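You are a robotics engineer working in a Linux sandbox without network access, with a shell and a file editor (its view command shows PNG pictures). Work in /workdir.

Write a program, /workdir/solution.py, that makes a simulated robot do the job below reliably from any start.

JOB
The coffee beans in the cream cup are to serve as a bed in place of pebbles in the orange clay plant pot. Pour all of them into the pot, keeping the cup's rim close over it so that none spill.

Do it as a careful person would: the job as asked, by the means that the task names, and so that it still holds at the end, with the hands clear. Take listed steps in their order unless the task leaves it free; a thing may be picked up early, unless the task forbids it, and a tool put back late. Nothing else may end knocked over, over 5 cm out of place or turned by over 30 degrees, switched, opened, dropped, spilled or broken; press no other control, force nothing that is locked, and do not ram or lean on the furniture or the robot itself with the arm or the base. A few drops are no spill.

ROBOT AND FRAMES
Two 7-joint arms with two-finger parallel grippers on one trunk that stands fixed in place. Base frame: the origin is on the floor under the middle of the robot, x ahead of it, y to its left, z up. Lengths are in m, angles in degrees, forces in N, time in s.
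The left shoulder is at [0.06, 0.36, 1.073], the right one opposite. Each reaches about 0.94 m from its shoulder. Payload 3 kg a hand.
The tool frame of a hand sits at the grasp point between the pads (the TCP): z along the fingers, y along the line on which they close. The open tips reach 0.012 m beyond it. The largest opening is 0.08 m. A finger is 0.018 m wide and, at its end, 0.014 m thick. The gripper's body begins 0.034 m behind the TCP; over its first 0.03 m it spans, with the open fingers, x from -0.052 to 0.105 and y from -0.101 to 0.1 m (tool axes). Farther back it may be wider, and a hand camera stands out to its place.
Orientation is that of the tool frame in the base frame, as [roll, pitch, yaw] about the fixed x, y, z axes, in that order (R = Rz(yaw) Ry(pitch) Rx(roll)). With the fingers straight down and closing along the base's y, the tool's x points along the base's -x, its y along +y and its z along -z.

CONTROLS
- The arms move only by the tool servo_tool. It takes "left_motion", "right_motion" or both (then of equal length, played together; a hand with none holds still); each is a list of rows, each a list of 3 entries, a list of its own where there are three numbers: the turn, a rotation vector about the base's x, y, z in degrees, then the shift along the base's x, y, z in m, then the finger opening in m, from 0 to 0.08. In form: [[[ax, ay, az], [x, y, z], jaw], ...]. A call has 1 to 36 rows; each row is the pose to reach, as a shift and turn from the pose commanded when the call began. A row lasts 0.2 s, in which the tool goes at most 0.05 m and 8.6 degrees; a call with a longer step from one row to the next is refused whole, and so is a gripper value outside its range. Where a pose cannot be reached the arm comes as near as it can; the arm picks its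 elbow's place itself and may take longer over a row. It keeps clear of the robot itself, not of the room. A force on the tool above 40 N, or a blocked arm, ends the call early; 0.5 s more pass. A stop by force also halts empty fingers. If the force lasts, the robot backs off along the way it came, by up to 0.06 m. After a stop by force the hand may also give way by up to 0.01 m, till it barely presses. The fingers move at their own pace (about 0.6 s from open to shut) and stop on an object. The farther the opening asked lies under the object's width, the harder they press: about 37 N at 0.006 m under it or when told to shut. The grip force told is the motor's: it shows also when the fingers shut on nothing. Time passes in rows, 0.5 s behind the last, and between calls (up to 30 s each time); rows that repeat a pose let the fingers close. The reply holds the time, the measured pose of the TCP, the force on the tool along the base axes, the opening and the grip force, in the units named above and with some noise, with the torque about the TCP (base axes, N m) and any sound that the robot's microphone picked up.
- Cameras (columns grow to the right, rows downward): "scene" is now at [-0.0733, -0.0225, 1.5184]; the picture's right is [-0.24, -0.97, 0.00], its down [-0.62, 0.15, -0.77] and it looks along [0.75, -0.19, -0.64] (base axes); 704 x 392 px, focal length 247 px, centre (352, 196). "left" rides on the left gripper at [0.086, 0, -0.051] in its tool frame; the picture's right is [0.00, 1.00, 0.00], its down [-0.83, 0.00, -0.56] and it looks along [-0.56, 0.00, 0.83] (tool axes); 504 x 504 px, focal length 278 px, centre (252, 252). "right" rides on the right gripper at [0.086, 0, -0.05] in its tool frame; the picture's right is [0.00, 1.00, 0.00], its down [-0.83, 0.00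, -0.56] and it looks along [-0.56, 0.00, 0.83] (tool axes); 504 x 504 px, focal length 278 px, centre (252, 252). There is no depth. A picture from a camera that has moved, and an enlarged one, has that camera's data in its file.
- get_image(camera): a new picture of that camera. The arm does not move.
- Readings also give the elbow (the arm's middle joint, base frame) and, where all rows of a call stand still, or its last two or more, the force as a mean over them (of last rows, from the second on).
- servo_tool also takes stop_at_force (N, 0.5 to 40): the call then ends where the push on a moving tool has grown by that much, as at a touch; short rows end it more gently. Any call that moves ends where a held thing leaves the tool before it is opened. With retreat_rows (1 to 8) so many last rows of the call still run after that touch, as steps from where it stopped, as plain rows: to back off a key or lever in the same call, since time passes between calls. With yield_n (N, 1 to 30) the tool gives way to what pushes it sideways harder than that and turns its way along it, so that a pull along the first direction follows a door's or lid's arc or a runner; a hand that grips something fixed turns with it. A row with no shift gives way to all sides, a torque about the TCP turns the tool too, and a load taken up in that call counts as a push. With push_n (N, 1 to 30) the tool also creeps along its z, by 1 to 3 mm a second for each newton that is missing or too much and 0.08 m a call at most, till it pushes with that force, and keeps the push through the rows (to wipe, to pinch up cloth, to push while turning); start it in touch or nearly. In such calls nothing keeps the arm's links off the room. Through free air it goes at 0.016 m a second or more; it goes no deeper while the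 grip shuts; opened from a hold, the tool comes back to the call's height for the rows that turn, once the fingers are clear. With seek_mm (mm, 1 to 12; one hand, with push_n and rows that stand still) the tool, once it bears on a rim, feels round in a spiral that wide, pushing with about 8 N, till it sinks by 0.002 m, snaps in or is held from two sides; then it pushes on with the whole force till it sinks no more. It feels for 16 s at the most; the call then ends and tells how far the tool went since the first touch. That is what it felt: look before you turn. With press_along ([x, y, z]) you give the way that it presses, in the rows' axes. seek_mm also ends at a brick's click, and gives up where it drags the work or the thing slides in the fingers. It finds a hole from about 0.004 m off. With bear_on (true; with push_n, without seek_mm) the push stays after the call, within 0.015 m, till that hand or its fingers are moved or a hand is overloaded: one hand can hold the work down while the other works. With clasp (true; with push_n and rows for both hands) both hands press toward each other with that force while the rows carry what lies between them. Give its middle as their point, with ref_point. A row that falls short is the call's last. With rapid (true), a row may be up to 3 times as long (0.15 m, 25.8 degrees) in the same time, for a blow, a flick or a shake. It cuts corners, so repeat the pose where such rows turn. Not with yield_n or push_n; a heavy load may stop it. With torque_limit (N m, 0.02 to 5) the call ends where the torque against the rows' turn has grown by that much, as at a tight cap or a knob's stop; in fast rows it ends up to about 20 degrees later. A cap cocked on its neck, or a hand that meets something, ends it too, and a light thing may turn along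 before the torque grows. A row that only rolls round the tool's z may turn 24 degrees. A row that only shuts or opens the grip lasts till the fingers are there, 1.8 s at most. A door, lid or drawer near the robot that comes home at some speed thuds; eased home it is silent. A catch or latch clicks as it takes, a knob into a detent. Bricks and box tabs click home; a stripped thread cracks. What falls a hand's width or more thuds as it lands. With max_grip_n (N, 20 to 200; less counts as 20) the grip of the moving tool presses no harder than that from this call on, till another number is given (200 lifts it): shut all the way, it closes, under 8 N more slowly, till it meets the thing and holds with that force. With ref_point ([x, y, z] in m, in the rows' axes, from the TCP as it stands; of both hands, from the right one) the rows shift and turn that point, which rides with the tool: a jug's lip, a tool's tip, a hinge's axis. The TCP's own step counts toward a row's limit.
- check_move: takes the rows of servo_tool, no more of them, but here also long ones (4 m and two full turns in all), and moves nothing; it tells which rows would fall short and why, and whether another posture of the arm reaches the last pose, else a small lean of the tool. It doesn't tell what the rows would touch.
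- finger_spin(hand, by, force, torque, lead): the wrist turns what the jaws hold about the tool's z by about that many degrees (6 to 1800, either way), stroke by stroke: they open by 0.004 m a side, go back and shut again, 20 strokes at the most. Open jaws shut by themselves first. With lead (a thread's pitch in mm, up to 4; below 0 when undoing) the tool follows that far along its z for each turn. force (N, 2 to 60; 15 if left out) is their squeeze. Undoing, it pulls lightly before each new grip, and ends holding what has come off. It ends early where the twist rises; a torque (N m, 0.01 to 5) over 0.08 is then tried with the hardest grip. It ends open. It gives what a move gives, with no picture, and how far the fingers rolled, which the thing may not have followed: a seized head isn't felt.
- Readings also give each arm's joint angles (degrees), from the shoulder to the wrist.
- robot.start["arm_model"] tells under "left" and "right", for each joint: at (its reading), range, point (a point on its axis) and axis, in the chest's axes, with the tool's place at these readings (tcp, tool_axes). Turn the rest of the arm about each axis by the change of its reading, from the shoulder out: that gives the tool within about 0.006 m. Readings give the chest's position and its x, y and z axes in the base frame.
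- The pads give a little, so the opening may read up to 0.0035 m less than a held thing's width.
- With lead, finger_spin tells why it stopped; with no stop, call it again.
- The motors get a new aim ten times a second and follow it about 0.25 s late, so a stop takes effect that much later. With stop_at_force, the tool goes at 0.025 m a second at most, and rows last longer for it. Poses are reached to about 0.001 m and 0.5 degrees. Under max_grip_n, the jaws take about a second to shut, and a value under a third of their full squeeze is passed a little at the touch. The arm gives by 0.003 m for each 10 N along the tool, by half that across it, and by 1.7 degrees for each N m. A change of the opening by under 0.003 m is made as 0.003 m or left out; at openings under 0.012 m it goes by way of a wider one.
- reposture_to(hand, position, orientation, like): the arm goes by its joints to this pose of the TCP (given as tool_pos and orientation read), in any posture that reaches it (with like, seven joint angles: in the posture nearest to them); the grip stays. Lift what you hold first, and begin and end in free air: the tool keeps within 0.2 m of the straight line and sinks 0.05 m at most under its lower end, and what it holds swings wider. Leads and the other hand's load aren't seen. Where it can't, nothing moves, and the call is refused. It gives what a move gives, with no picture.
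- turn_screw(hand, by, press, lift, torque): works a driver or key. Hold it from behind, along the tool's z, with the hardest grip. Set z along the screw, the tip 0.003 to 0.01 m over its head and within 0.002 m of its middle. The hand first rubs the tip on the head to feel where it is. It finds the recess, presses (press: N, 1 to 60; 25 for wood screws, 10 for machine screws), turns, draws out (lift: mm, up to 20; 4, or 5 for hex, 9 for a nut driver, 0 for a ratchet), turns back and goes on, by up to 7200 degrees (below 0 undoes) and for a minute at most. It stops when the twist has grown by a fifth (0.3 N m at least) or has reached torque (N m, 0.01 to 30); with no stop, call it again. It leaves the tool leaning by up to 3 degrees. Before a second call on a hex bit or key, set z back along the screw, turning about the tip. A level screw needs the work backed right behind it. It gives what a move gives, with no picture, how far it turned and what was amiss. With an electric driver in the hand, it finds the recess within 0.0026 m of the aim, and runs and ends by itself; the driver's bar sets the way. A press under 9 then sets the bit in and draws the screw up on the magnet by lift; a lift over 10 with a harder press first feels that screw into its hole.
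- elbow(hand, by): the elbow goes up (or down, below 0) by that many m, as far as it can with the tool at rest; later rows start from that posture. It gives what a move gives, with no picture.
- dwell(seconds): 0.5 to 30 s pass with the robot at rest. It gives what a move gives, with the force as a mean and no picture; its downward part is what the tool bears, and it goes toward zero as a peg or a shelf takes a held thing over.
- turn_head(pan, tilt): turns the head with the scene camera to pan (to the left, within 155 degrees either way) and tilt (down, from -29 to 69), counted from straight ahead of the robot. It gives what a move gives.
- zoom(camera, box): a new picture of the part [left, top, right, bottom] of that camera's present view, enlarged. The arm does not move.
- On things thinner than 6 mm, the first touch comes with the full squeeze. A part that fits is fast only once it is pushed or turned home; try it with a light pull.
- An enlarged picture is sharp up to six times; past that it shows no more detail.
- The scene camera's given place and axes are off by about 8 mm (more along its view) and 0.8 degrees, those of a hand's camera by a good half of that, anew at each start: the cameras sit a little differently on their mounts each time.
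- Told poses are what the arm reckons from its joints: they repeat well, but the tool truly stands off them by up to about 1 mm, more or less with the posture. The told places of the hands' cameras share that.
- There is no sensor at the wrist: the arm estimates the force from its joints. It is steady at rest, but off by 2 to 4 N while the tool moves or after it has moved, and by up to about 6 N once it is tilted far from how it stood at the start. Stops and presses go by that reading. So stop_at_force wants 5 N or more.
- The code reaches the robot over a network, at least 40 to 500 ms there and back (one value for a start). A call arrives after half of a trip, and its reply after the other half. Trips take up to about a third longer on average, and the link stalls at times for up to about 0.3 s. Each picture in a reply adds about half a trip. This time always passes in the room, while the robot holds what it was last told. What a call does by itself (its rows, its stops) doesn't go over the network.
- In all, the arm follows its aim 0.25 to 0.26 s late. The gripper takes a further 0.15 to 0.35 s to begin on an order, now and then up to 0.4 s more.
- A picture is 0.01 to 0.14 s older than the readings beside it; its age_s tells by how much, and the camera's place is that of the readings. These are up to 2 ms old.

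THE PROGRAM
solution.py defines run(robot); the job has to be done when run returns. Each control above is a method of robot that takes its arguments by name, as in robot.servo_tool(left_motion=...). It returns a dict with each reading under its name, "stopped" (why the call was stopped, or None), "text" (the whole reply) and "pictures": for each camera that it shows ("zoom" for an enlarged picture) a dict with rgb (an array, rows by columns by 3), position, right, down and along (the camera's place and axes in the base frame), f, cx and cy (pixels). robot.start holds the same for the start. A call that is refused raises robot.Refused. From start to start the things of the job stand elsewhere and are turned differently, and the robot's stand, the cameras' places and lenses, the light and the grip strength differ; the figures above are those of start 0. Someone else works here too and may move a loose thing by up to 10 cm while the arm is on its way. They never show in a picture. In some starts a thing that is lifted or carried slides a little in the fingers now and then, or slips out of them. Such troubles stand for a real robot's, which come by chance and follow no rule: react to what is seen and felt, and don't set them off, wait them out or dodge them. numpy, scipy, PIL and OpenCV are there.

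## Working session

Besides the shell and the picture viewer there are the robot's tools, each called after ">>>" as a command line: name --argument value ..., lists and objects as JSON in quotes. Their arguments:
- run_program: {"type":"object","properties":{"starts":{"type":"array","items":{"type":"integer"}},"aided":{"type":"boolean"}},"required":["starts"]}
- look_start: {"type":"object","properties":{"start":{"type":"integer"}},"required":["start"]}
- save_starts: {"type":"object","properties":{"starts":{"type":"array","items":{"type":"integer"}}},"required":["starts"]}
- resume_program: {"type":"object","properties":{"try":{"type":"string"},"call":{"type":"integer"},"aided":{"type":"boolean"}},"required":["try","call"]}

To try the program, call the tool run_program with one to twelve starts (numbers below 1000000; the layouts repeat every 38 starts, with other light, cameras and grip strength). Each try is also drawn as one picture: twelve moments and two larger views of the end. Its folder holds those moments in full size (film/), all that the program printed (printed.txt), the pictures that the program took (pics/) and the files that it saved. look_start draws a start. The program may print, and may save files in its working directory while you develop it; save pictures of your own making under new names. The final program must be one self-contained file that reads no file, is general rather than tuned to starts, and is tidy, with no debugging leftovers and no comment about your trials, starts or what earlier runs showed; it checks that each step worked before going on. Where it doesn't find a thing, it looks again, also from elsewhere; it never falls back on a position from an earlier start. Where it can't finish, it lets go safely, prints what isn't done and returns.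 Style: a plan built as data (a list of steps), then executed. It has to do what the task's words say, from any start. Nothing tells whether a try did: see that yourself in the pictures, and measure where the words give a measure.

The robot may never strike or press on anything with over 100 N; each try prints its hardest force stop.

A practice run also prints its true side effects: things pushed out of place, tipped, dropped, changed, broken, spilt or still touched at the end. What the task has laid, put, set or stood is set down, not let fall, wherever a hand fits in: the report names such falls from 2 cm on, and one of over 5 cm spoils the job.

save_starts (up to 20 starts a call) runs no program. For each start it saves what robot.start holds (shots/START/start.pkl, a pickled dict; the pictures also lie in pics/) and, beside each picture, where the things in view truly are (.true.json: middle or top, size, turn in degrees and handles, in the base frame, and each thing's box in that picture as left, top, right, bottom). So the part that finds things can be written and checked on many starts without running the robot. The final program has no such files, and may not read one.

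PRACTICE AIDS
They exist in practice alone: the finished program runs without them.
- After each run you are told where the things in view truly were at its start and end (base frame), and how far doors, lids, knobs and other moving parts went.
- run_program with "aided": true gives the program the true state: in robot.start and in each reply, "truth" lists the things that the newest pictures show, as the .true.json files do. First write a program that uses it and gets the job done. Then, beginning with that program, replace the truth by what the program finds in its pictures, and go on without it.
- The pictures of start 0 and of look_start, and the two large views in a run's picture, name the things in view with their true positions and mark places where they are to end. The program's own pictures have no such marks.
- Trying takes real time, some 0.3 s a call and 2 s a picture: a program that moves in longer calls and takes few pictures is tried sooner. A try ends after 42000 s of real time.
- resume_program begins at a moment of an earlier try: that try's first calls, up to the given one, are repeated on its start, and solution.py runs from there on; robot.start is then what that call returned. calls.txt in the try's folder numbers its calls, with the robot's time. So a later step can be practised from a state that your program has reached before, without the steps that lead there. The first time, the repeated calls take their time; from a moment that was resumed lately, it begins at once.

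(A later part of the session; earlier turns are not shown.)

```bash
cd /workdir; cat runs/008_start55/printed.txt; cut -c1-220 runs/008_start55/notes.txt; ls runs/008_start55/pics | tr '\n' ' '
```

```text
Could not pour out the beans: the pot is not under the cup.
Could not pour out the beans: the pot is not under the cup.
Could not pour out the beans: the pot is not under the cup.
Could not pour out the beans: the pot is not under the cup.
Done: the beans are in the pot and the cup stands empty.
find the tool chest
   mv 2.8 l [ 0.3 -0.4 -0.6] [-0.3, 1.6, -0.1] 0.0801 0.0  
   mv 5.3 r [-0.5  0.7 -0.7] [1.0, 0.4, -2.6] 0.0801 0.0  
find the cup and the pot
    search ('cream cup', array([ 0.8322, -0.0973,  1.04  ]), 0.5)
    search ('clay pot', array([0.9026, 0.0245, 1.048 ]), 0.36)
choose a grip
    plan_grip ('right', [-23.444, 19.945, -52.089, 20.683, -13.39, -29.214, -0.007, 0.001, 0.014, 0.038, 0.014, 0.037], 1.79, 0.61)
    plan_entry (array([ 0.7166, -0.1185,  1.1928]), array([  -5.,    6.,   27.,  110., -100.,   26.,  -73.]), np.float64(0.06))
    plan_grip ('left', [27.256, 24.569, 44.254, -10.072, 34.33, 56.144, -0.008, -0.005, 0.051, 0.016, 0.011, 0.04], 1.54, 0.78)
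    plan_entry (array([ 0.7192, -0.1206,  1.2001]), array([ 40.,  27.,  -1.,  81., -72.,  34., -95.]), np.float64(0.06))
    plan_grip ('right', [-36.581, 18.866, -52.661, 28.98, -15.439, -13.178, -0.011, 0.004, 0.035, 0.027, 0.016, 0.01], 1.73, 0.75)
    plan_entry (array([ 0.72  , -0.0987,  1.191 ]), array([ -8.,  11.,  39., 106., -94.,  48., -73.]), np.float64(0.06))
    plan_grip ('left', [23.398, 24.96, 43.17, 17.521, 3.638, 70.122, -0.008, -0.006, 0.03, 0.009, 0.008, 0.025], 1.79, 0.62)
    plan_entry (array([ 0.72  , -0.1149,  1.2007]), array([ 37.,  26.,   0.,  83., -72.,  29., -97.]), np.float64(0.06))
    plan_grip ('right', [-37.249, 12.366, -50.647, 27.873, -17.057, -12.845, 0.002, -0.003, 0.009, 0.008, 0.009, 0.014], 2.44, 0.37)
    plan_entry (array([ 0.7184, -0.0971,  1.1803]), array([ 92.,  27., -75., 108., -80.,  26., -63.]), np.float64(0.06))
    plan_grip ('left', [33.664, 20.062, 45.769, 2.762, 8.324, 57.288, -0.004, -0.006, 0.032, 0.01, 0.011, 0.011], 1.5, 0.68)
    plan_entry (array([ 0.7165, -0.1302,  1.193 ]), array([ 38.,  30.,   5.,  78., -82.,  44., -85.]), np.float64(0.06))
reach for the cup
   mv 45.3 l [0.3 0.  1. ] [0.8, -0.3, 0.2] 0.0801 0.1  
    fit_standing ('cream cup', array([ 0.8364, -0.1018,  1.0412]), 0.93)
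   mv 47.4 l [0.6 0.1 0.5] [2.5, -0.4, -0.2] 0.0801 0.0  
    search ('clay pot', array([0.9055, 0.0217, 1.048 ]), 0.32)
    fit_standing ('cream cup', array([ 0.8352, -0.1009,  1.0414]), 0.83)
   mv 52.0 l [-0.4 -0.5 -0.1] [0.8, 0.8, 0.9] 0.0801 0.1  
    fit_standing ('cream cup', array([ 0.835 , -0.1004,  1.0411]), 0.91)
   mv 54.6 l [ 0.4  0.4 -0. ] [1.2, -0.2, 0.2] 0.0801 0.0  
grip the cup
    fit_held (array([17.8, -0.2,  0. ]), 5, 0.7)
lift the cup
   mv 58.3 l [0.  0.3 0.5] [0.0, 1.9, -3.3] 0.0736 42.5  
    fit_held (array([17.9,  0.3,  0.1]), 2, 0.71)
   mv 61.5 l [-0.1  0.2  0.1] [2.5, 1.9, -0.6] 0.0736 42.9  
    fit_held (array([17.6,  0.2,  0.7]), 2, 0.64)
bring its rim over the pot
    plan_pour ([46.024, 26.116, 46.0, -6.427, 21.784, 51.271, -0.004, -0.002, 0.035, 0.01, 0.012, 0.014], 1.29, 0.66)
   mv 67.2 l [ 0.4 -0.3 -0.4] [0.3, 0.6, -1.6] 0.0736 43.0  
    fit_held (array([17.9,  0.1,  1. ]), 2, 0.68)
   mv 70.0 l [-0.3 -0.   0.3] [0.7, 0.0, -1.8] 0.0736 43.2  
    fit_held (array([15.6, -0.6,  1.2]), 0, 0.49)
    fit_standing ('clay pot', array([0.9057, 0.0204, 1.0465]), 0.6)
pour out the beans
   mv 73.2 l [ 0.2  0.1 -0. ] [1.2, 0.3, -3.2] 0.0736 43.0  
    fit_held (array([17.3, -0.3,  1.5]), 0, 0.67)
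    fit_standing ('clay pot', array([0.9082, 0.0058, 1.0461]), 0.25)
   mv 81.6 l [ 0.2  0.3 -1. ] [1.1, 1.7, -1.8] 0.0736 42.7  
    fit_held (array([17.1,  0.1, -0.8]), 6, 0.62)
    plan_spot [ 0. -0.  0.]
   mv 84.4 l [-0.3 -0.8  0.7] [1.0, 0.2, 0.2] 0.0736 42.9  
    fit_held (array([17.8,  0.1,  0. ]), 6, 0.7)
   mv 86.6 l [-0.1 -0.1  0.6] [0.0, -0.3, -0.4] 0.0736 43.4  
   mv 90.9 l [ 0.4  0.3 -1.1] [1.2, 1.2, 0.1] 0.0801 0.0  
    fit_standing ('cream cup', array([ 0.8353, -0.1014,  1.0411]), 0.85)
   mv 95.4 l [-0.6  0.5  0.7] [1.1, 0.2, 0.0] 0.0801 0.1  
find the tool chest
   mv 102.1 l [0.6 1.1 0.5] [-0.7, -0.5, 0.1] 0.0801 0.1  
   mv 103.1 r [-0.3  0.7  0.3] [-0.6, -1.1, -1.8] 0.0801 0.0  
find the cup and the pot
    search ('cream cup', array([ 0.8324, -0.0972,  1.04  ]), 0.53)
    search ('clay pot', array([0.9027, 0.0303, 1.048 ]), 0.37)
choose a grip
    plan_grip ('right', [4.943, 21.808, -50.654, 10.387, -36.651, -23.8, -0.009, -0.0, 0.011, 0.031, 0.011, 0.027], 2.26, 0.4)
    plan_entry (array([ 0.7249, -0.1604,  1.1958]), array([ -49.,   23.,   64.,  103., -118.,   -2.,  -84.]), np.float64(0.06))
    plan_grip ('left', [32.266, 19.17, 42.05, 11.153, -0.189, 74.213, -0.005, -0.004, 0.009, 0.0, 0.004, 0.004], 1.97, 0.45)
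    plan_entry (array([ 0.7162, -0.1281,  1.1915]), array([ 45.,  29.,  -4.,  80., -80.,  39., -84.]), np.float64(0.06))
    plan_grip ('right', [-37.013, 14.606, -51.721, 8.536, 1.466, -17.722, -0.005, -0.007, 0.001, 0.015, 0.012, 0.003], 1.94, 0.5)
    plan_entry (array([ 0.719 , -0.0975,  1.184 ]), array([ 94.,  31., -80., 108., -70.,  21., -70.]), np.float64(0.058705461880642795))
    plan_grip ('left', [26.554, 17.903, 48.638, 8.887, 17.862, 53.036, 0.0, 0.002, 0.016, 0.007, 0.016, 0.024], 1.28, 0.83)
    plan_entry (array([ 0.6806, -0.1547,  1.1894]), array([ 56.,  27., -16.,  84., -80.,  33., -81.]), np.float64(0.05969544457292887))
    plan_grip ('right', [-42.64, 21.811, -50.914, 46.473, -32.371, -12.445, -0.008, -0.005, 0.031, 0.004, 0.011, 0.01], 1.91, 0.52)
    plan_entry (array([ 0.7249, -0.0905,  1.1958]), array([ 88.,  26., -70., 103., -56.,  32., -86.]), np.float64(0.06))
    plan_grip ('left', [23.287, 18.344, 45.016, 6.591, 21.269, 71.347, -0.006, -0.0, 0.049, 0.009, 0.016, 0.049], 1.58, 0.82)
    plan_entry (array([ 0.6813, -0.1497,  1.1902]), array([ 57.,  26., -20.,  86., -80.,  27., -81.]), np.float64(0.0587414379544733))
reach for the cup
   mv 142.1 l [-0.2  0.3 -0.8] [1.4, 0.6, 1.4] 0.0801 0.2  
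    fit_standing ('cream cup', array([ 0.8358, -0.1026,  1.0411]), 0.93)
   mv 145.2 l [-0.  -0.8  0. ] [2.1, 1.0, 1.1] 0.0801 0.0  
    search ('clay pot', array([0.9056, 0.0218, 1.048 ]), 0.24)
    fit_standing ('cream cup', array([ 0.835 , -0.1015,  1.041 ]), 0.9)
   mv 149.7 l [0.2 0.4 0. ] [2.1, 1.5, -0.1] 0.0801 0.1  
    fit_standing ('cream cup', array([ 0.835 , -0.1009,  1.0408]), 0.88)
   mv 152.2 l [-0.4  0.4  0.2] [2.6, 0.1, 0.1] 0.0801 0.0  
grip the cup
    fit_held (array([17.5,  0.5,  1.5]), 4, 0.75)
lift the cup
   mv 156.3 l [-0.9  0.2 -0.8] [1.1, 2.5, -0.7] 0.0742 43.3  
    fit_held (array([17.5,  0.4,  2. ]), 4, 0.74)
   mv 159.5 l [ 0.4 -0.2 -0.1] [0.8, 1.2, -1.8] 0.0742 43.0  
    fit_held (array([16.3, -0.5,  3. ]), 3, 0.58)
bring its rim over the pot
    plan_pour ([37.906, 25.993, 47.953, -5.828, 34.416, 55.606, -0.001, 0.003, 0.005, 0.008, 0.018, 0.021], 1.09, 0.89)
   mv 166.4 l [ 0.7 -0.2  0.6] [1.3, 1.1, -2.2] 0.0742 42.9  
    fit_held (array([17. ,  0.1,  1.9]), 4, 0.69)
   mv 170.1 l [-0.5  0.3  0.6] [0.3, 0.7, -0.4] 0.0742 42.7  
    fit_held (array([17.3, -0.1,  3.1]), 0, 0.62)
    fit_standing ('clay pot', array([0.9031, 0.0209, 1.05  ]), 0.72)
pour out the beans
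   mv 173.3 l [ 0.3  0.1 -0.7] [0.7, 1.8, -1.5] 0.0742 43.0  
    fit_held (array([17.3,  0.1,  2.6]), 0, 0.69)
    fit_standing ('clay pot', array([0.9065, 0.0096, 1.0493]), 0.23)
   mv 181.8 l [ 0.1 -0.1  0.1] [1.0, 1.9, -1.8] 0.0742 43.1  
    fit_held (array([16.1, -0. ,  1.6]), 4, 0.56)
    plan_spot [0.001  0.0011 0.    ]
   mv 185.1 l [-0.5 -0.1  0.6] [0.6, 0.6, -1.5] 0.0742 43.1  
    fit_held (array([17.3,  0. ,  1.6]), 4, 0.74)
   mv 187.7 l [0.6 0.2 0. ] [1.1, 2.0, -1.0] 0.0742 43.0  
   mv 192.0 l [ 0.  -0.1 -0.7] [2.9, 1.2, 0.8] 0.0801 0.1  
    fit_standing ('cream cup', array([ 0.837 , -0.1015,  1.0407]), 0.88)
   mv 196.7 l [-0.5 -0.1  0.9] [0.5, 1.6, -0.3] 0.0801 0.0  
find the tool chest
   mv 203.3 l [0.2 1.  0.3] [0.8, -0.2, -0.2] 0.0801 0.0  
   mv 204.4 r [ 0.5  0.5 -0.1] [0.1, 0.0, -2.4] 0.0801 0.1  
find the cup and the pot
    search ('cream cup', array([ 0.8378, -0.0972,  1.04  ]), 0.55)
    search ('clay pot', array([0.9026, 0.0245, 1.048 ]), 0.36)
choose a grip
    plan_grip ('right', [45.284, 14.591, 47.589, -27.525, 22.368, 16.274, -0.005, -0.008, 0.003, 0.012, 0.007, 0.0], 2.11, 0.44)
    plan_entry (array([ 0.7702, -0.2062,  1.184 ]), array([ 11.,  17., -11.,  98.,  90.,  61.,  69.]), np.float64(0.06))
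    plan_grip ('left', [10.814, 18.814, 45.823, 3.194, 34.878, 86.459, -0.007, 0.004, 0.002, 0.003, 0.012, 0.0], 1.66, 0.59)
    plan_entry (array([ 0.7266, -0.096 ,  1.1909]), array([ 25.,  26.,   8.,  84., -96.,  13., -83.]), np.float64(0.06))
    plan_grip ('right', [-29.026, 19.759, -50.686, 11.998, -7.433, -17.625, -0.006, -0.002, 0.055, 0.0, 0.014, 0.025], 1.62, 0.68)
    plan_entry (array([ 0.7233, -0.1098,  1.1925]), array([ 35.,   8., -12., 108., -92.,  30., -74.]), np.float64(0.06))
    plan_grip ('left', [33.924, 21.49, 46.63, -11.99, 29.83, 53.99, -0.003, 0.001, 0.014, 0.013, 0.01, 0.013], 1.42, 0.6)
    plan_entry (array([ 0.7229, -0.1308,  1.1952]), array([ 44.,  31.,  -3.,  76., -75.,  42., -89.]), np.float64(0.06))
    plan_grip ('right', [64.996, 18.68, 54.749, -34.809, 11.277, 18.92, -0.003, -0.004, 0.037, 0.012, 0.018, 0.018], 1.51, 0.76)
    plan_entry (array([ 0.7999, -0.2133,  1.1907]), array([-16.,  34.,  19.,  72.,  63.,  77.,  79.]), np.float64(0.06))
    plan_grip ('left', [32.195, 22.885, 48.355, 13.015, -1.535, 92.842, -0.001, -0.003, 0.0, 0.014, 0.008, 0.03], 2.38, 0.43)
    plan_entry (array([ 0.7236, -0.1282,  1.1975]), array([ 16.,  35.,  37.,  76., -92.,  52., -90.]), np.float64(0.06))
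reach for the cup
   mv 244.2 l [-0.3 -1.5  0.2] [-0.5, -0.1, 0.6] 0.0801 0.1  
    fit_standing ('cream cup', array([ 0.8385, -0.102 ,  1.0413]), 0.94)
   mv 246.4 l [-0.1 -0.   0.2] [1.1, 1.3, -0.8] 0.0801 0.1  
    search ('clay pot', array([0.9026, 0.0189, 1.048 ]), 0.32)
    fit_standing ('cream cup', array([ 0.8374, -0.1015,  1.0411]), 0.81)
   mv 251.0 l [-0.1 -0.1  0.6] [0.8, 1.6, 0.8] 0.0801 0.0  
    fit_standing ('cream cup', array([ 0.8371, -0.1006,  1.0413]), 0.92)
   mv 253.6 l [-0.1 -0.  -0.7] [-0.3, 0.0, -0.2] 0.0801 0.0  
grip the cup
    fit_held (array([17.3,  0.2,  0.2]), 5, 0.72)
lift the cup
   mv 257.5 l [ 0.9  0.7 -0.3] [-0.7, 0.0, -2.8] 0.0736 42.9  
    fit_held (array([17.1,  0.2,  0.3]), 5, 0.72)
   mv 260.6 l [-0.5 -0.3 -0.4] [1.3, 0.6, -1.7] 0.0736 42.8  
    fit_held (array([16.8,  0.2,  0.5]), 6, 0.65)
bring its rim over the pot
    plan_pour ([43.081, 22.061, 45.304, -6.215, 24.573, 52.448, -0.006, -0.001, 0.005, 0.012, 0.012, 0.018], 1.25, 0.71)
   mv 266.9 l [0.2 0.6 0.4] [1.0, 0.4, -2.0] 0.0736 43.3  
    fit_held (array([16.6,  0.4,  0.1]), 6, 0.7)
   mv 269.7 l [-0.7 -0.7 -0.5] [0.7, -1.4, -2.4] 0.0734 43.0  
    fit_held (array([14.1,  1.2,  2.5]), 0, 0.66)
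    fit_standing ('clay pot', array([0.9053, 0.0206, 1.0469]), 0.66)
pour out the beans
   mv 273.0 l [-0.1 -0.2  0.7] [1.0, 1.3, -2.6] 0.0734 43.4  
    fit_held (array([17.1, -0.9,  2.9]), 0, 0.67)
    fit_standing ('clay pot', array([0.9042, 0.0091, 1.046 ]), 0.27)
   mv 281.5 l [ 0.1  0.4 -0.7] [-0.5, 1.3, -0.7] 0.0734 42.5  
    fit_held (array([17.4,  0.3,  0. ]), 5, 0.64)
    plan_spot [-0.0008  0.0006  0.    ]
   mv 284.1 l [-0.3 -0.3  1.1] [0.2, 1.2, -0.5] 0.0736 43.1  
    fit_held (array([16.8,  0. ,  0.8]), 5, 0.73)
   mv 286.3 l [ 0.3  0.5 -0.1] [0.6, 1.7, -0.6] 0.0736 42.9  
   mv 290.6 l [ 0.1 -0.6 -0.2] [0.7, 1.8, 1.7] 0.0801 0.1  
    fit_standing ('cream cup', array([ 0.8366, -0.1022,  1.041 ]), 0.86)
   mv 295.1 l [-0.4  0.4  0.2] [1.0, 0.4, -0.2] 0.0801 0.1  
find the tool chest
   mv 300.5 l [ 0.2 -0.1 -0.4] [-0.1, 1.3, 0.4] 0.0801 0.0  
   mv 301.5 r [ 0.3 -0.1  0.2] [-0.1, 0.0, -1.0] 0.0801 0.0  
find the cup and the pot
    search ('cream cup', array([ 0.8378, -0.0972,  1.04  ]), 0.53)
    search ('clay pot', array([0.9026, 0.0302, 1.048 ]), 0.38)
choose a grip
    plan_grip ('right', [-35.272, 19.937, -55.888, 12.08, 9.604, -18.497, -0.008, 0.001, 0.048, 0.06, 0.017, 0.024], 1.95, 0.66)
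    plan_entry (array([ 0.7256, -0.1005,  1.1927]), array([ -8.,  12.,  38., 105., -93.,  46., -75.]), np.float64(0.06))
    plan_grip ('left', [9.376, 14.53, 47.403, 27.63, 7.025, 77.482, 0.003, 0.004, 0.011, 0.032, 0.011, 0.023], 2.02, 0.61)
    plan_entry (array([ 0.6906, -0.1288,  1.1839]), array([  35.,   24.,    1.,   87., -111.,   15.,  -65.]), np.float64(0.06))
    plan_grip ('right', [-18.034, 12.48, -47.952, -1.741, -11.311, -9.796, -0.009, -0.003, 0.008, 0.015, 0.006, 0.005], 2.91, 0.3)
    plan_entry (array([ 0.7195, -0.1266,  1.1805]), array([ -18.,    8.,   39.,  111., -125.,   26.,  -53.]), np.float64(0.06))
    plan_grip ('left', [20.184, 28.423, 47.92, 0.874, 37.957, 54.24, -0.016, 0.001, 0.0, 0.018, 0.016, 0.044], 1.81, 0.9)
    plan_entry (array([ 0.7572, -0.0826,  1.1461]), array([  86.,   69.,  -81.,   82.,   76.,   23., -189.]), np.float64(0.019636624050189025))
    plan_grip ('right', [17.382, 15.63, 50.594, 25.367, -11.018, 30.355, -0.012, 0.006, 0.056, 0.03, 0.013, 0.0], 2.34, 0.62)
    plan_entry (array([ 0.7374, -0.1782,  1.1857]), array([ 50.,   8., -37., 110., 115.,  25.,  62.]), np.float64(0.06))
    plan_grip ('left', [31.577, 25.51, 46.056, -0.531, 24.782, 78.752, -0.008, -0.0, 0.07, 0.005, 0.016, 0.01], 1.55, 0.71)
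    plan_entry (array([ 0.7254, -0.1272,  1.2016]), array([ 48.,  30., -11.,  76., -63.,  37., -98.]), np.float64(0.06))
reach for the cup
   mv 341.5 l [ 0.5 -0.9 -0.2] [-0.2, 0.1, 0.8] 0.0801 0.1  
    fit_standing ('cream cup', array([ 0.8378, -0.103 ,  1.0411]), 0.98)
   mv 343.8 l [ 0.1 -0.2 -0.3] [0.2, 1.1, 0.9] 0.0801 0.0  
    search ('clay pot', array([0.9026, 0.0189, 1.048 ]), 0.28)
    fit_standing ('cream cup', array([ 0.8365, -0.1025,  1.0411]), 0.89)
   mv 348.4 l [-0.5 -0.1 -0. ] [0.3, -1.3, 1.7] 0.0801 0.1  
    fit_standing ('cream cup', array([ 0.8362, -0.1016,  1.0414]), 0.86)
   mv 350.9 l [0.1 0.1 0.2] [-1.0, 1.2, -0.1] 0.0801 0.1  
grip the cup
    fit_held (array([16.2,  0.1,  0.2]), 2, 0.73)
lift the cup
   mv 354.8 l [-0.1 -0.4  0.1] [1.4, 2.3, -1.5] 0.0739 42.8  
    fit_held (array([16.3,  0. ,  0.7]), 2, 0.69)
   mv 358.4 l [-0.   0.5 -0.1] [1.1, 2.0, -1.7] 0.0739 43.1  
    fit_held (array([15.7,  0.1,  0.5]), 2, 0.7)
bring its rim over the pot
    plan_pour ([34.355, 27.289, 47.807, 1.3, 23.151, 74.089, -0.005, 0.001, 0.07, 0.006, 0.015, 0.0], 1.43, 0.72)
   mv 364.4 l [-0.2 -0.5  0.1] [0.3, 0.2, -2.0] 0.0739 43.2  
    fit_held (array([15.1, -0.4, -0.3]), 7, 0.68)
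   mv 367.1 l [0.2 1.  0.2] [0.3, 1.0, -0.4] 0.0739 43.8  
    fit_held (array([15.2,  0.1,  1. ]), 0, 0.65)
    fit_standing ('clay pot', array([0.9032, 0.021 , 1.0501]), 0.79)
pour out the beans
   mv 370.3 l [ 0.1 -0.3 -0.1] [-0.9, 1.1, -1.5] 0.0739 42.8  
    fit_held (array([15.1, -0.3,  1. ]), 0, 0.62)
    fit_standing ('clay pot', array([0.9021, 0.0128, 1.0491]), 0.25)
   mv 378.7 l [0.3 0.7 0. ] [-0.3, 2.3, -2.9] 0.0739 42.7  
    fit_held (array([15.2,  0.9, -1.5]), 6, 0.7)
    plan_spot [-0.001   0.0012  0.    ]
   mv 381.7 l [-0.8 -1.4  0.6] [-0.5, 0.4, -1.9] 0.0739 43.1  
    fit_held (array([15.2, -0.2,  0.2]), 6, 0.68)
   mv 383.9 l [0.4 0.2 0. ] [1.5, 1.3, -0.4] 0.0739 42.7  
   mv 388.2 l [-0.7  1.1 -0.8] [0.8, 0.8, 0.6] 0.0801 0.2  
    fit_standing ('cream cup', array([ 0.8364, -0.1015,  1.0412]), 0.9)
   mv 392.7 l [ 0.  -0.8 -0.1] [0.1, 0.3, 1.1] 0.0801 0.1  
find the tool chest
   mv 399.4 l [-1.2  0.7  0.6] [-0.2, 0.3, -0.1] 0.0801 0.0  
   mv 400.4 r [-0.4 -0.3  0.1] [-0.8, 0.5, -1.8] 0.0801 0.1  
find the cup and the pot
    search ('cream cup', array([ 0.8385, -0.097 ,  1.04  ]), 0.54)
    search ('clay pot', array([0.903 , 0.0306, 1.048 ]), 0.37)
choose a grip
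    plan_grip ('right', [-40.518, 21.88, -51.053, 16.165, 3.462, -22.916, -0.011, -0.008, 0.038, 0.031, 0.015, 0.021], 1.87, 0.76)
    plan_entry (array([ 0.7299, -0.0932,  1.1959]), array([ 13.,  12.,  18., 101., -84.,  49., -78.]), np.float64(0.06))
    plan_grip ('left', [29.694, 24.44, 44.644, -5.602, 29.714, 76.047, -0.008, 0.003, 0.052, 0.01, 0.012, 0.045], 1.7, 0.7)
    plan_entry (array([ 0.7253, -0.1243,  1.1999]), array([ 52.,  30., -17.,  78., -62.,  33., -97.]), np.float64(0.05969544457292887))
    plan_grip ('right', [11.121, 18.243, 55.244, 9.094, 10.792, 56.741, -0.005, -0.005, 0.005, 0.04, 0.017, 0.028], 2.03, 0.65)
    plan_entry (array([ 0.7617, -0.1409,  1.33  ]), array([  85.,   51., -101.,   96.,  112.,   51.,  112.]), np.float64(0.041206148926505676))
    plan_grip ('left', [20.274, 18.491, 41.473, 4.252, 23.217, 78.054, -0.005, 0.001, 0.0, 0.011, 0.006, 0.002], 1.7, 0.52)
    plan_entry (array([ 0.6881, -0.1453,  1.3304]), array([  65.,   25.,  -32.,   76.,  -48.,   25., -113.]), np.float64(0.0587414379544733))
    plan_grip ('right', [27.286, 15.039, 51.648, 18.577, -17.574, 38.677, -0.007, -0.006, 0.012, 0.047, 0.014, 0.048], 2.07, 0.66)
    plan_entry (array([ 0.748 , -0.1898,  1.1847]), array([ 65.,  15., -60., 110., 109.,  45.,  68.]), np.float64(0.06))
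    plan_grip ('left', [26.018, 21.703, 48.341, -19.746, 49.928, 46.358, -0.006, -0.007, 0.04, 0.04, 0.014, 0.015], 1.6, 0.77)
    plan_entry (array([ 0.7238, -0.1187,  1.1956]), array([ 45.,  28.,  -9.,  81., -74.,  29., -91.]), np.float64(0.06))
reach for the cup
   mv 438.9 l [-0.3 -0.3  0. ] [0.6, 0.9, -1.0] 0.0801 0.1  
    fit_standing ('cream cup', array([ 0.837 , -0.1023,  1.0409]), 0.91)
   mv 441.1 l [ 0.5  0.1 -0.7] [1.5, 0.6, 0.0] 0.0801 0.1  
    search ('clay pot', array([0.903 , 0.0192, 1.048 ]), 0.23)
    fit_standing ('cream cup', array([ 0.8362, -0.1015,  1.0411]), 0.87)
   mv 445.6 l [-0.6 -0.1 -0.3] [1.2, 0.7, 0.9] 0.0801 0.0  
    fit_standing ('cream cup', array([ 0.836 , -0.1006,  1.0412]), 0.92)
   mv 448.2 l [ 1.   0.2 -0.3] [0.4, 1.0, 1.6] 0.0801 0.0  
grip the cup
    fit_held (array([16.7,  0.3, -0.5]), 4, 0.71)
lift the cup
   mv 452.1 l [-0.4 -0.   0.7] [0.2, 1.6, -1.5] 0.0742 42.5  
    fit_held (array([16.8,  0.1, -0.3]), 4, 0.7)
   mv 455.3 l [ 0.3  0.2 -0.3] [1.3, 2.0, -2.1] 0.0742 42.7  
    fit_held (array([16.4,  0.6, -0.5]), 4, 0.66)
bring its rim over the pot
    plan_pour ([9.562, 26.411, 47.347, -15.952, 41.896, 53.095, -0.004, -0.008, 0.048, 0.037, 0.016, 0.014], 1.52, 0.82)
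   mv 461.0 l [-1.2 -0.5  0.5] [0.8, 1.4, -2.7] 0.0742 43.0  
    fit_held (array([16.4, -0.2, -0. ]), 4, 0.68)
   mv 464.1 l [ 0.2  0.3 -0.2] [1.3, 2.0, -0.5] 0.0742 43.1  
    fit_held (array([13.7,  1.1,  1.3]), 0, 0.63)
    fit_standing ('clay pot', array([0.9105, 0.02  , 1.0463]), 0.41)
pour out the beans
   mv 467.7 l [0.1 0.2 0.1] [-0.1, 1.6, -1.1] 0.0742 42.6  
    fit_held (array([16.4, -0.2,  1.1]), 0, 0.69)
    fit_standing ('clay pot', array([0.9025, 0.0174, 1.0445]), 0.31)
   mv 474.9 l [ 0.6  0.1 -0.5] [1.4, 2.3, -1.1] 0.0742 43.2  
   mv 476.7 l [-0.2 -0.6  0.1] [1.3, 0.9, -1.8] 0.0742 42.8  
   mv 486.6 l [ 0.1  0.5 -0.3] [-0.5, 1.2, -1.3] 0.0742 42.6  
    fit_held (array([16.7,  0.5,  1.1]), 0, 0.62)
    beans_in 0
set the cup back
   mv 491.2 l [-0.1 -1.4  0.3] [0.7, 1.8, -0.8] 0.0742 42.6  
    fit_held (array([16.6, -0. ,  0.8]), 2, 0.64)
    plan_spot [-0.0261  0.015   0.    ]
   mv 494.4 l [-0.1  0.4  0.4] [1.4, 1.2, -1.3] 0.0742 43.3  
    fit_held (array([16.7, -0. ,  0.2]), 2, 0.72)
   mv 496.6 l [ 0.5  0.6 -0.8] [0.9, 3.8, -0.7] 0.0742 42.8  
   mv 500.9 l [ 0.3  0.2 -0.2] [0.8, 1.5, -0.1] 0.0801 0.1  
    fit_standing ('cream cup', array([ 0.8104, -0.0861,  1.0397]), 0.87)
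take the hand away
   mv 505.4 l [-0.4  0.1  0.4] [0.8, 0.0, 0.2] 0.0801 0.0  
000_left.json 000_left.png 000_right.json 000_right.png 000_scene.json 000_scene.png 004_left.json 004_left.png 005_right.json 005_right.png 007_zoom.json 007_zoom.png 008_left.json 008_left.png 009_right.json 009_right.png 014_left.json 014_left.png 018_zoom.json 018_zoom.png 019_left.json 019_left.png 020_right.json 020_right.png 021_left.json 021_left.png 023_left.json 023_left.png 027_left.json 027_left.png 029_left.json 029_left.png 032_left.json 032_left.png 035_left.json 035_left.png 037_left.json 037_left.png 040_left.json 040_left.png 044_left.json 044_left.png 046_left.json 046_left.png 051_left.json 051_left.png 060_left.json 060_left.png 062_right.json 062_right.png 064_zoom.json 064_zoom.png 065_left.json 065_left.png 066_right.json 066_right.png 071_left.json 071_left.png 075_zoom.json 075_zoom.png 076_left.json 076_left.png 077_right.json 077_right.png 078_left.json 078_left.png 080_left.json 080_left.png 084_left.json 084_left.png 086_left.json 086_left.png 088_left.json 088_left.png 091_left.json 091_left.png 093_left.json 093_left.png 095_left.json 095_left.png 099_left.json 099_left.png 102_left.json 102_left.png 106_left.json 106_left.png 114_left.json 114_left.png 115_right.json 115_right.png 117_zoom.json 117_zoom.png 118_left.json 118_left.png 120_right.json 120_right.png 125_left.json 125_left.png 128_zoom.json 128_zoom.png 129_left.json 129_left.png 130_right.json 130_right.png 131_left.json 131_left.png 133_left.json 133_left.png 137_left.json 137_left.png 139_left.json 139_left.png 141_left.json 141_left.png 144_left.json 144_left.png 146_left.json 146_left.png 148_left.json 148_left.png 152_left.json 152_left.png 154_left.json 154_left.png 158_left.json 158_left.png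 166_left.json 166_left.png 167_right.json 167_right.png 169_zoom.json 169_zoom.png 170_left.json 170_left.png 171_right.json 171_right.png 176_left.json 176_left.png 179_zoom.json 179_zoom.png 180_left.json 180_left.png 181_right.json 181_right.png 182_left.json 182_left.png 184_left.json 184_left.png 187_left.json 187_left.png 190_left.json 190_left.png 192_left.json 192_left.png 194_left.json 194_left.png 196_left.json 196_left.png 198_left.json 198_left.png 202_left.json 202_left.png 204_left.json 204_left.png 208_left.json 208_left.png 216_left.json 216_left.png 217_right.json 217_right.png 219_zoom.json 219_zoom.png 220_left.json 220_left.png 221_right.json 221_right.png 226_left.json 226_left.png 229_zoom.json 229_zoom.png 230_left.json 230_left.png 231_right.json 231_right.png 232_left.json 232_left.png 234_left.json 234_left.png 237_left.json 237_left.png 239_left.json 239_left.png 241_left.json 241_left.png 244_left.json 244_left.png 246_left.json 246_left.png 248_left.json 248_left.png 254_left.json 254_left.png 256_left.json 256_left.png 258_left.json 258_left.png 262_left.json 262_left.png 
```

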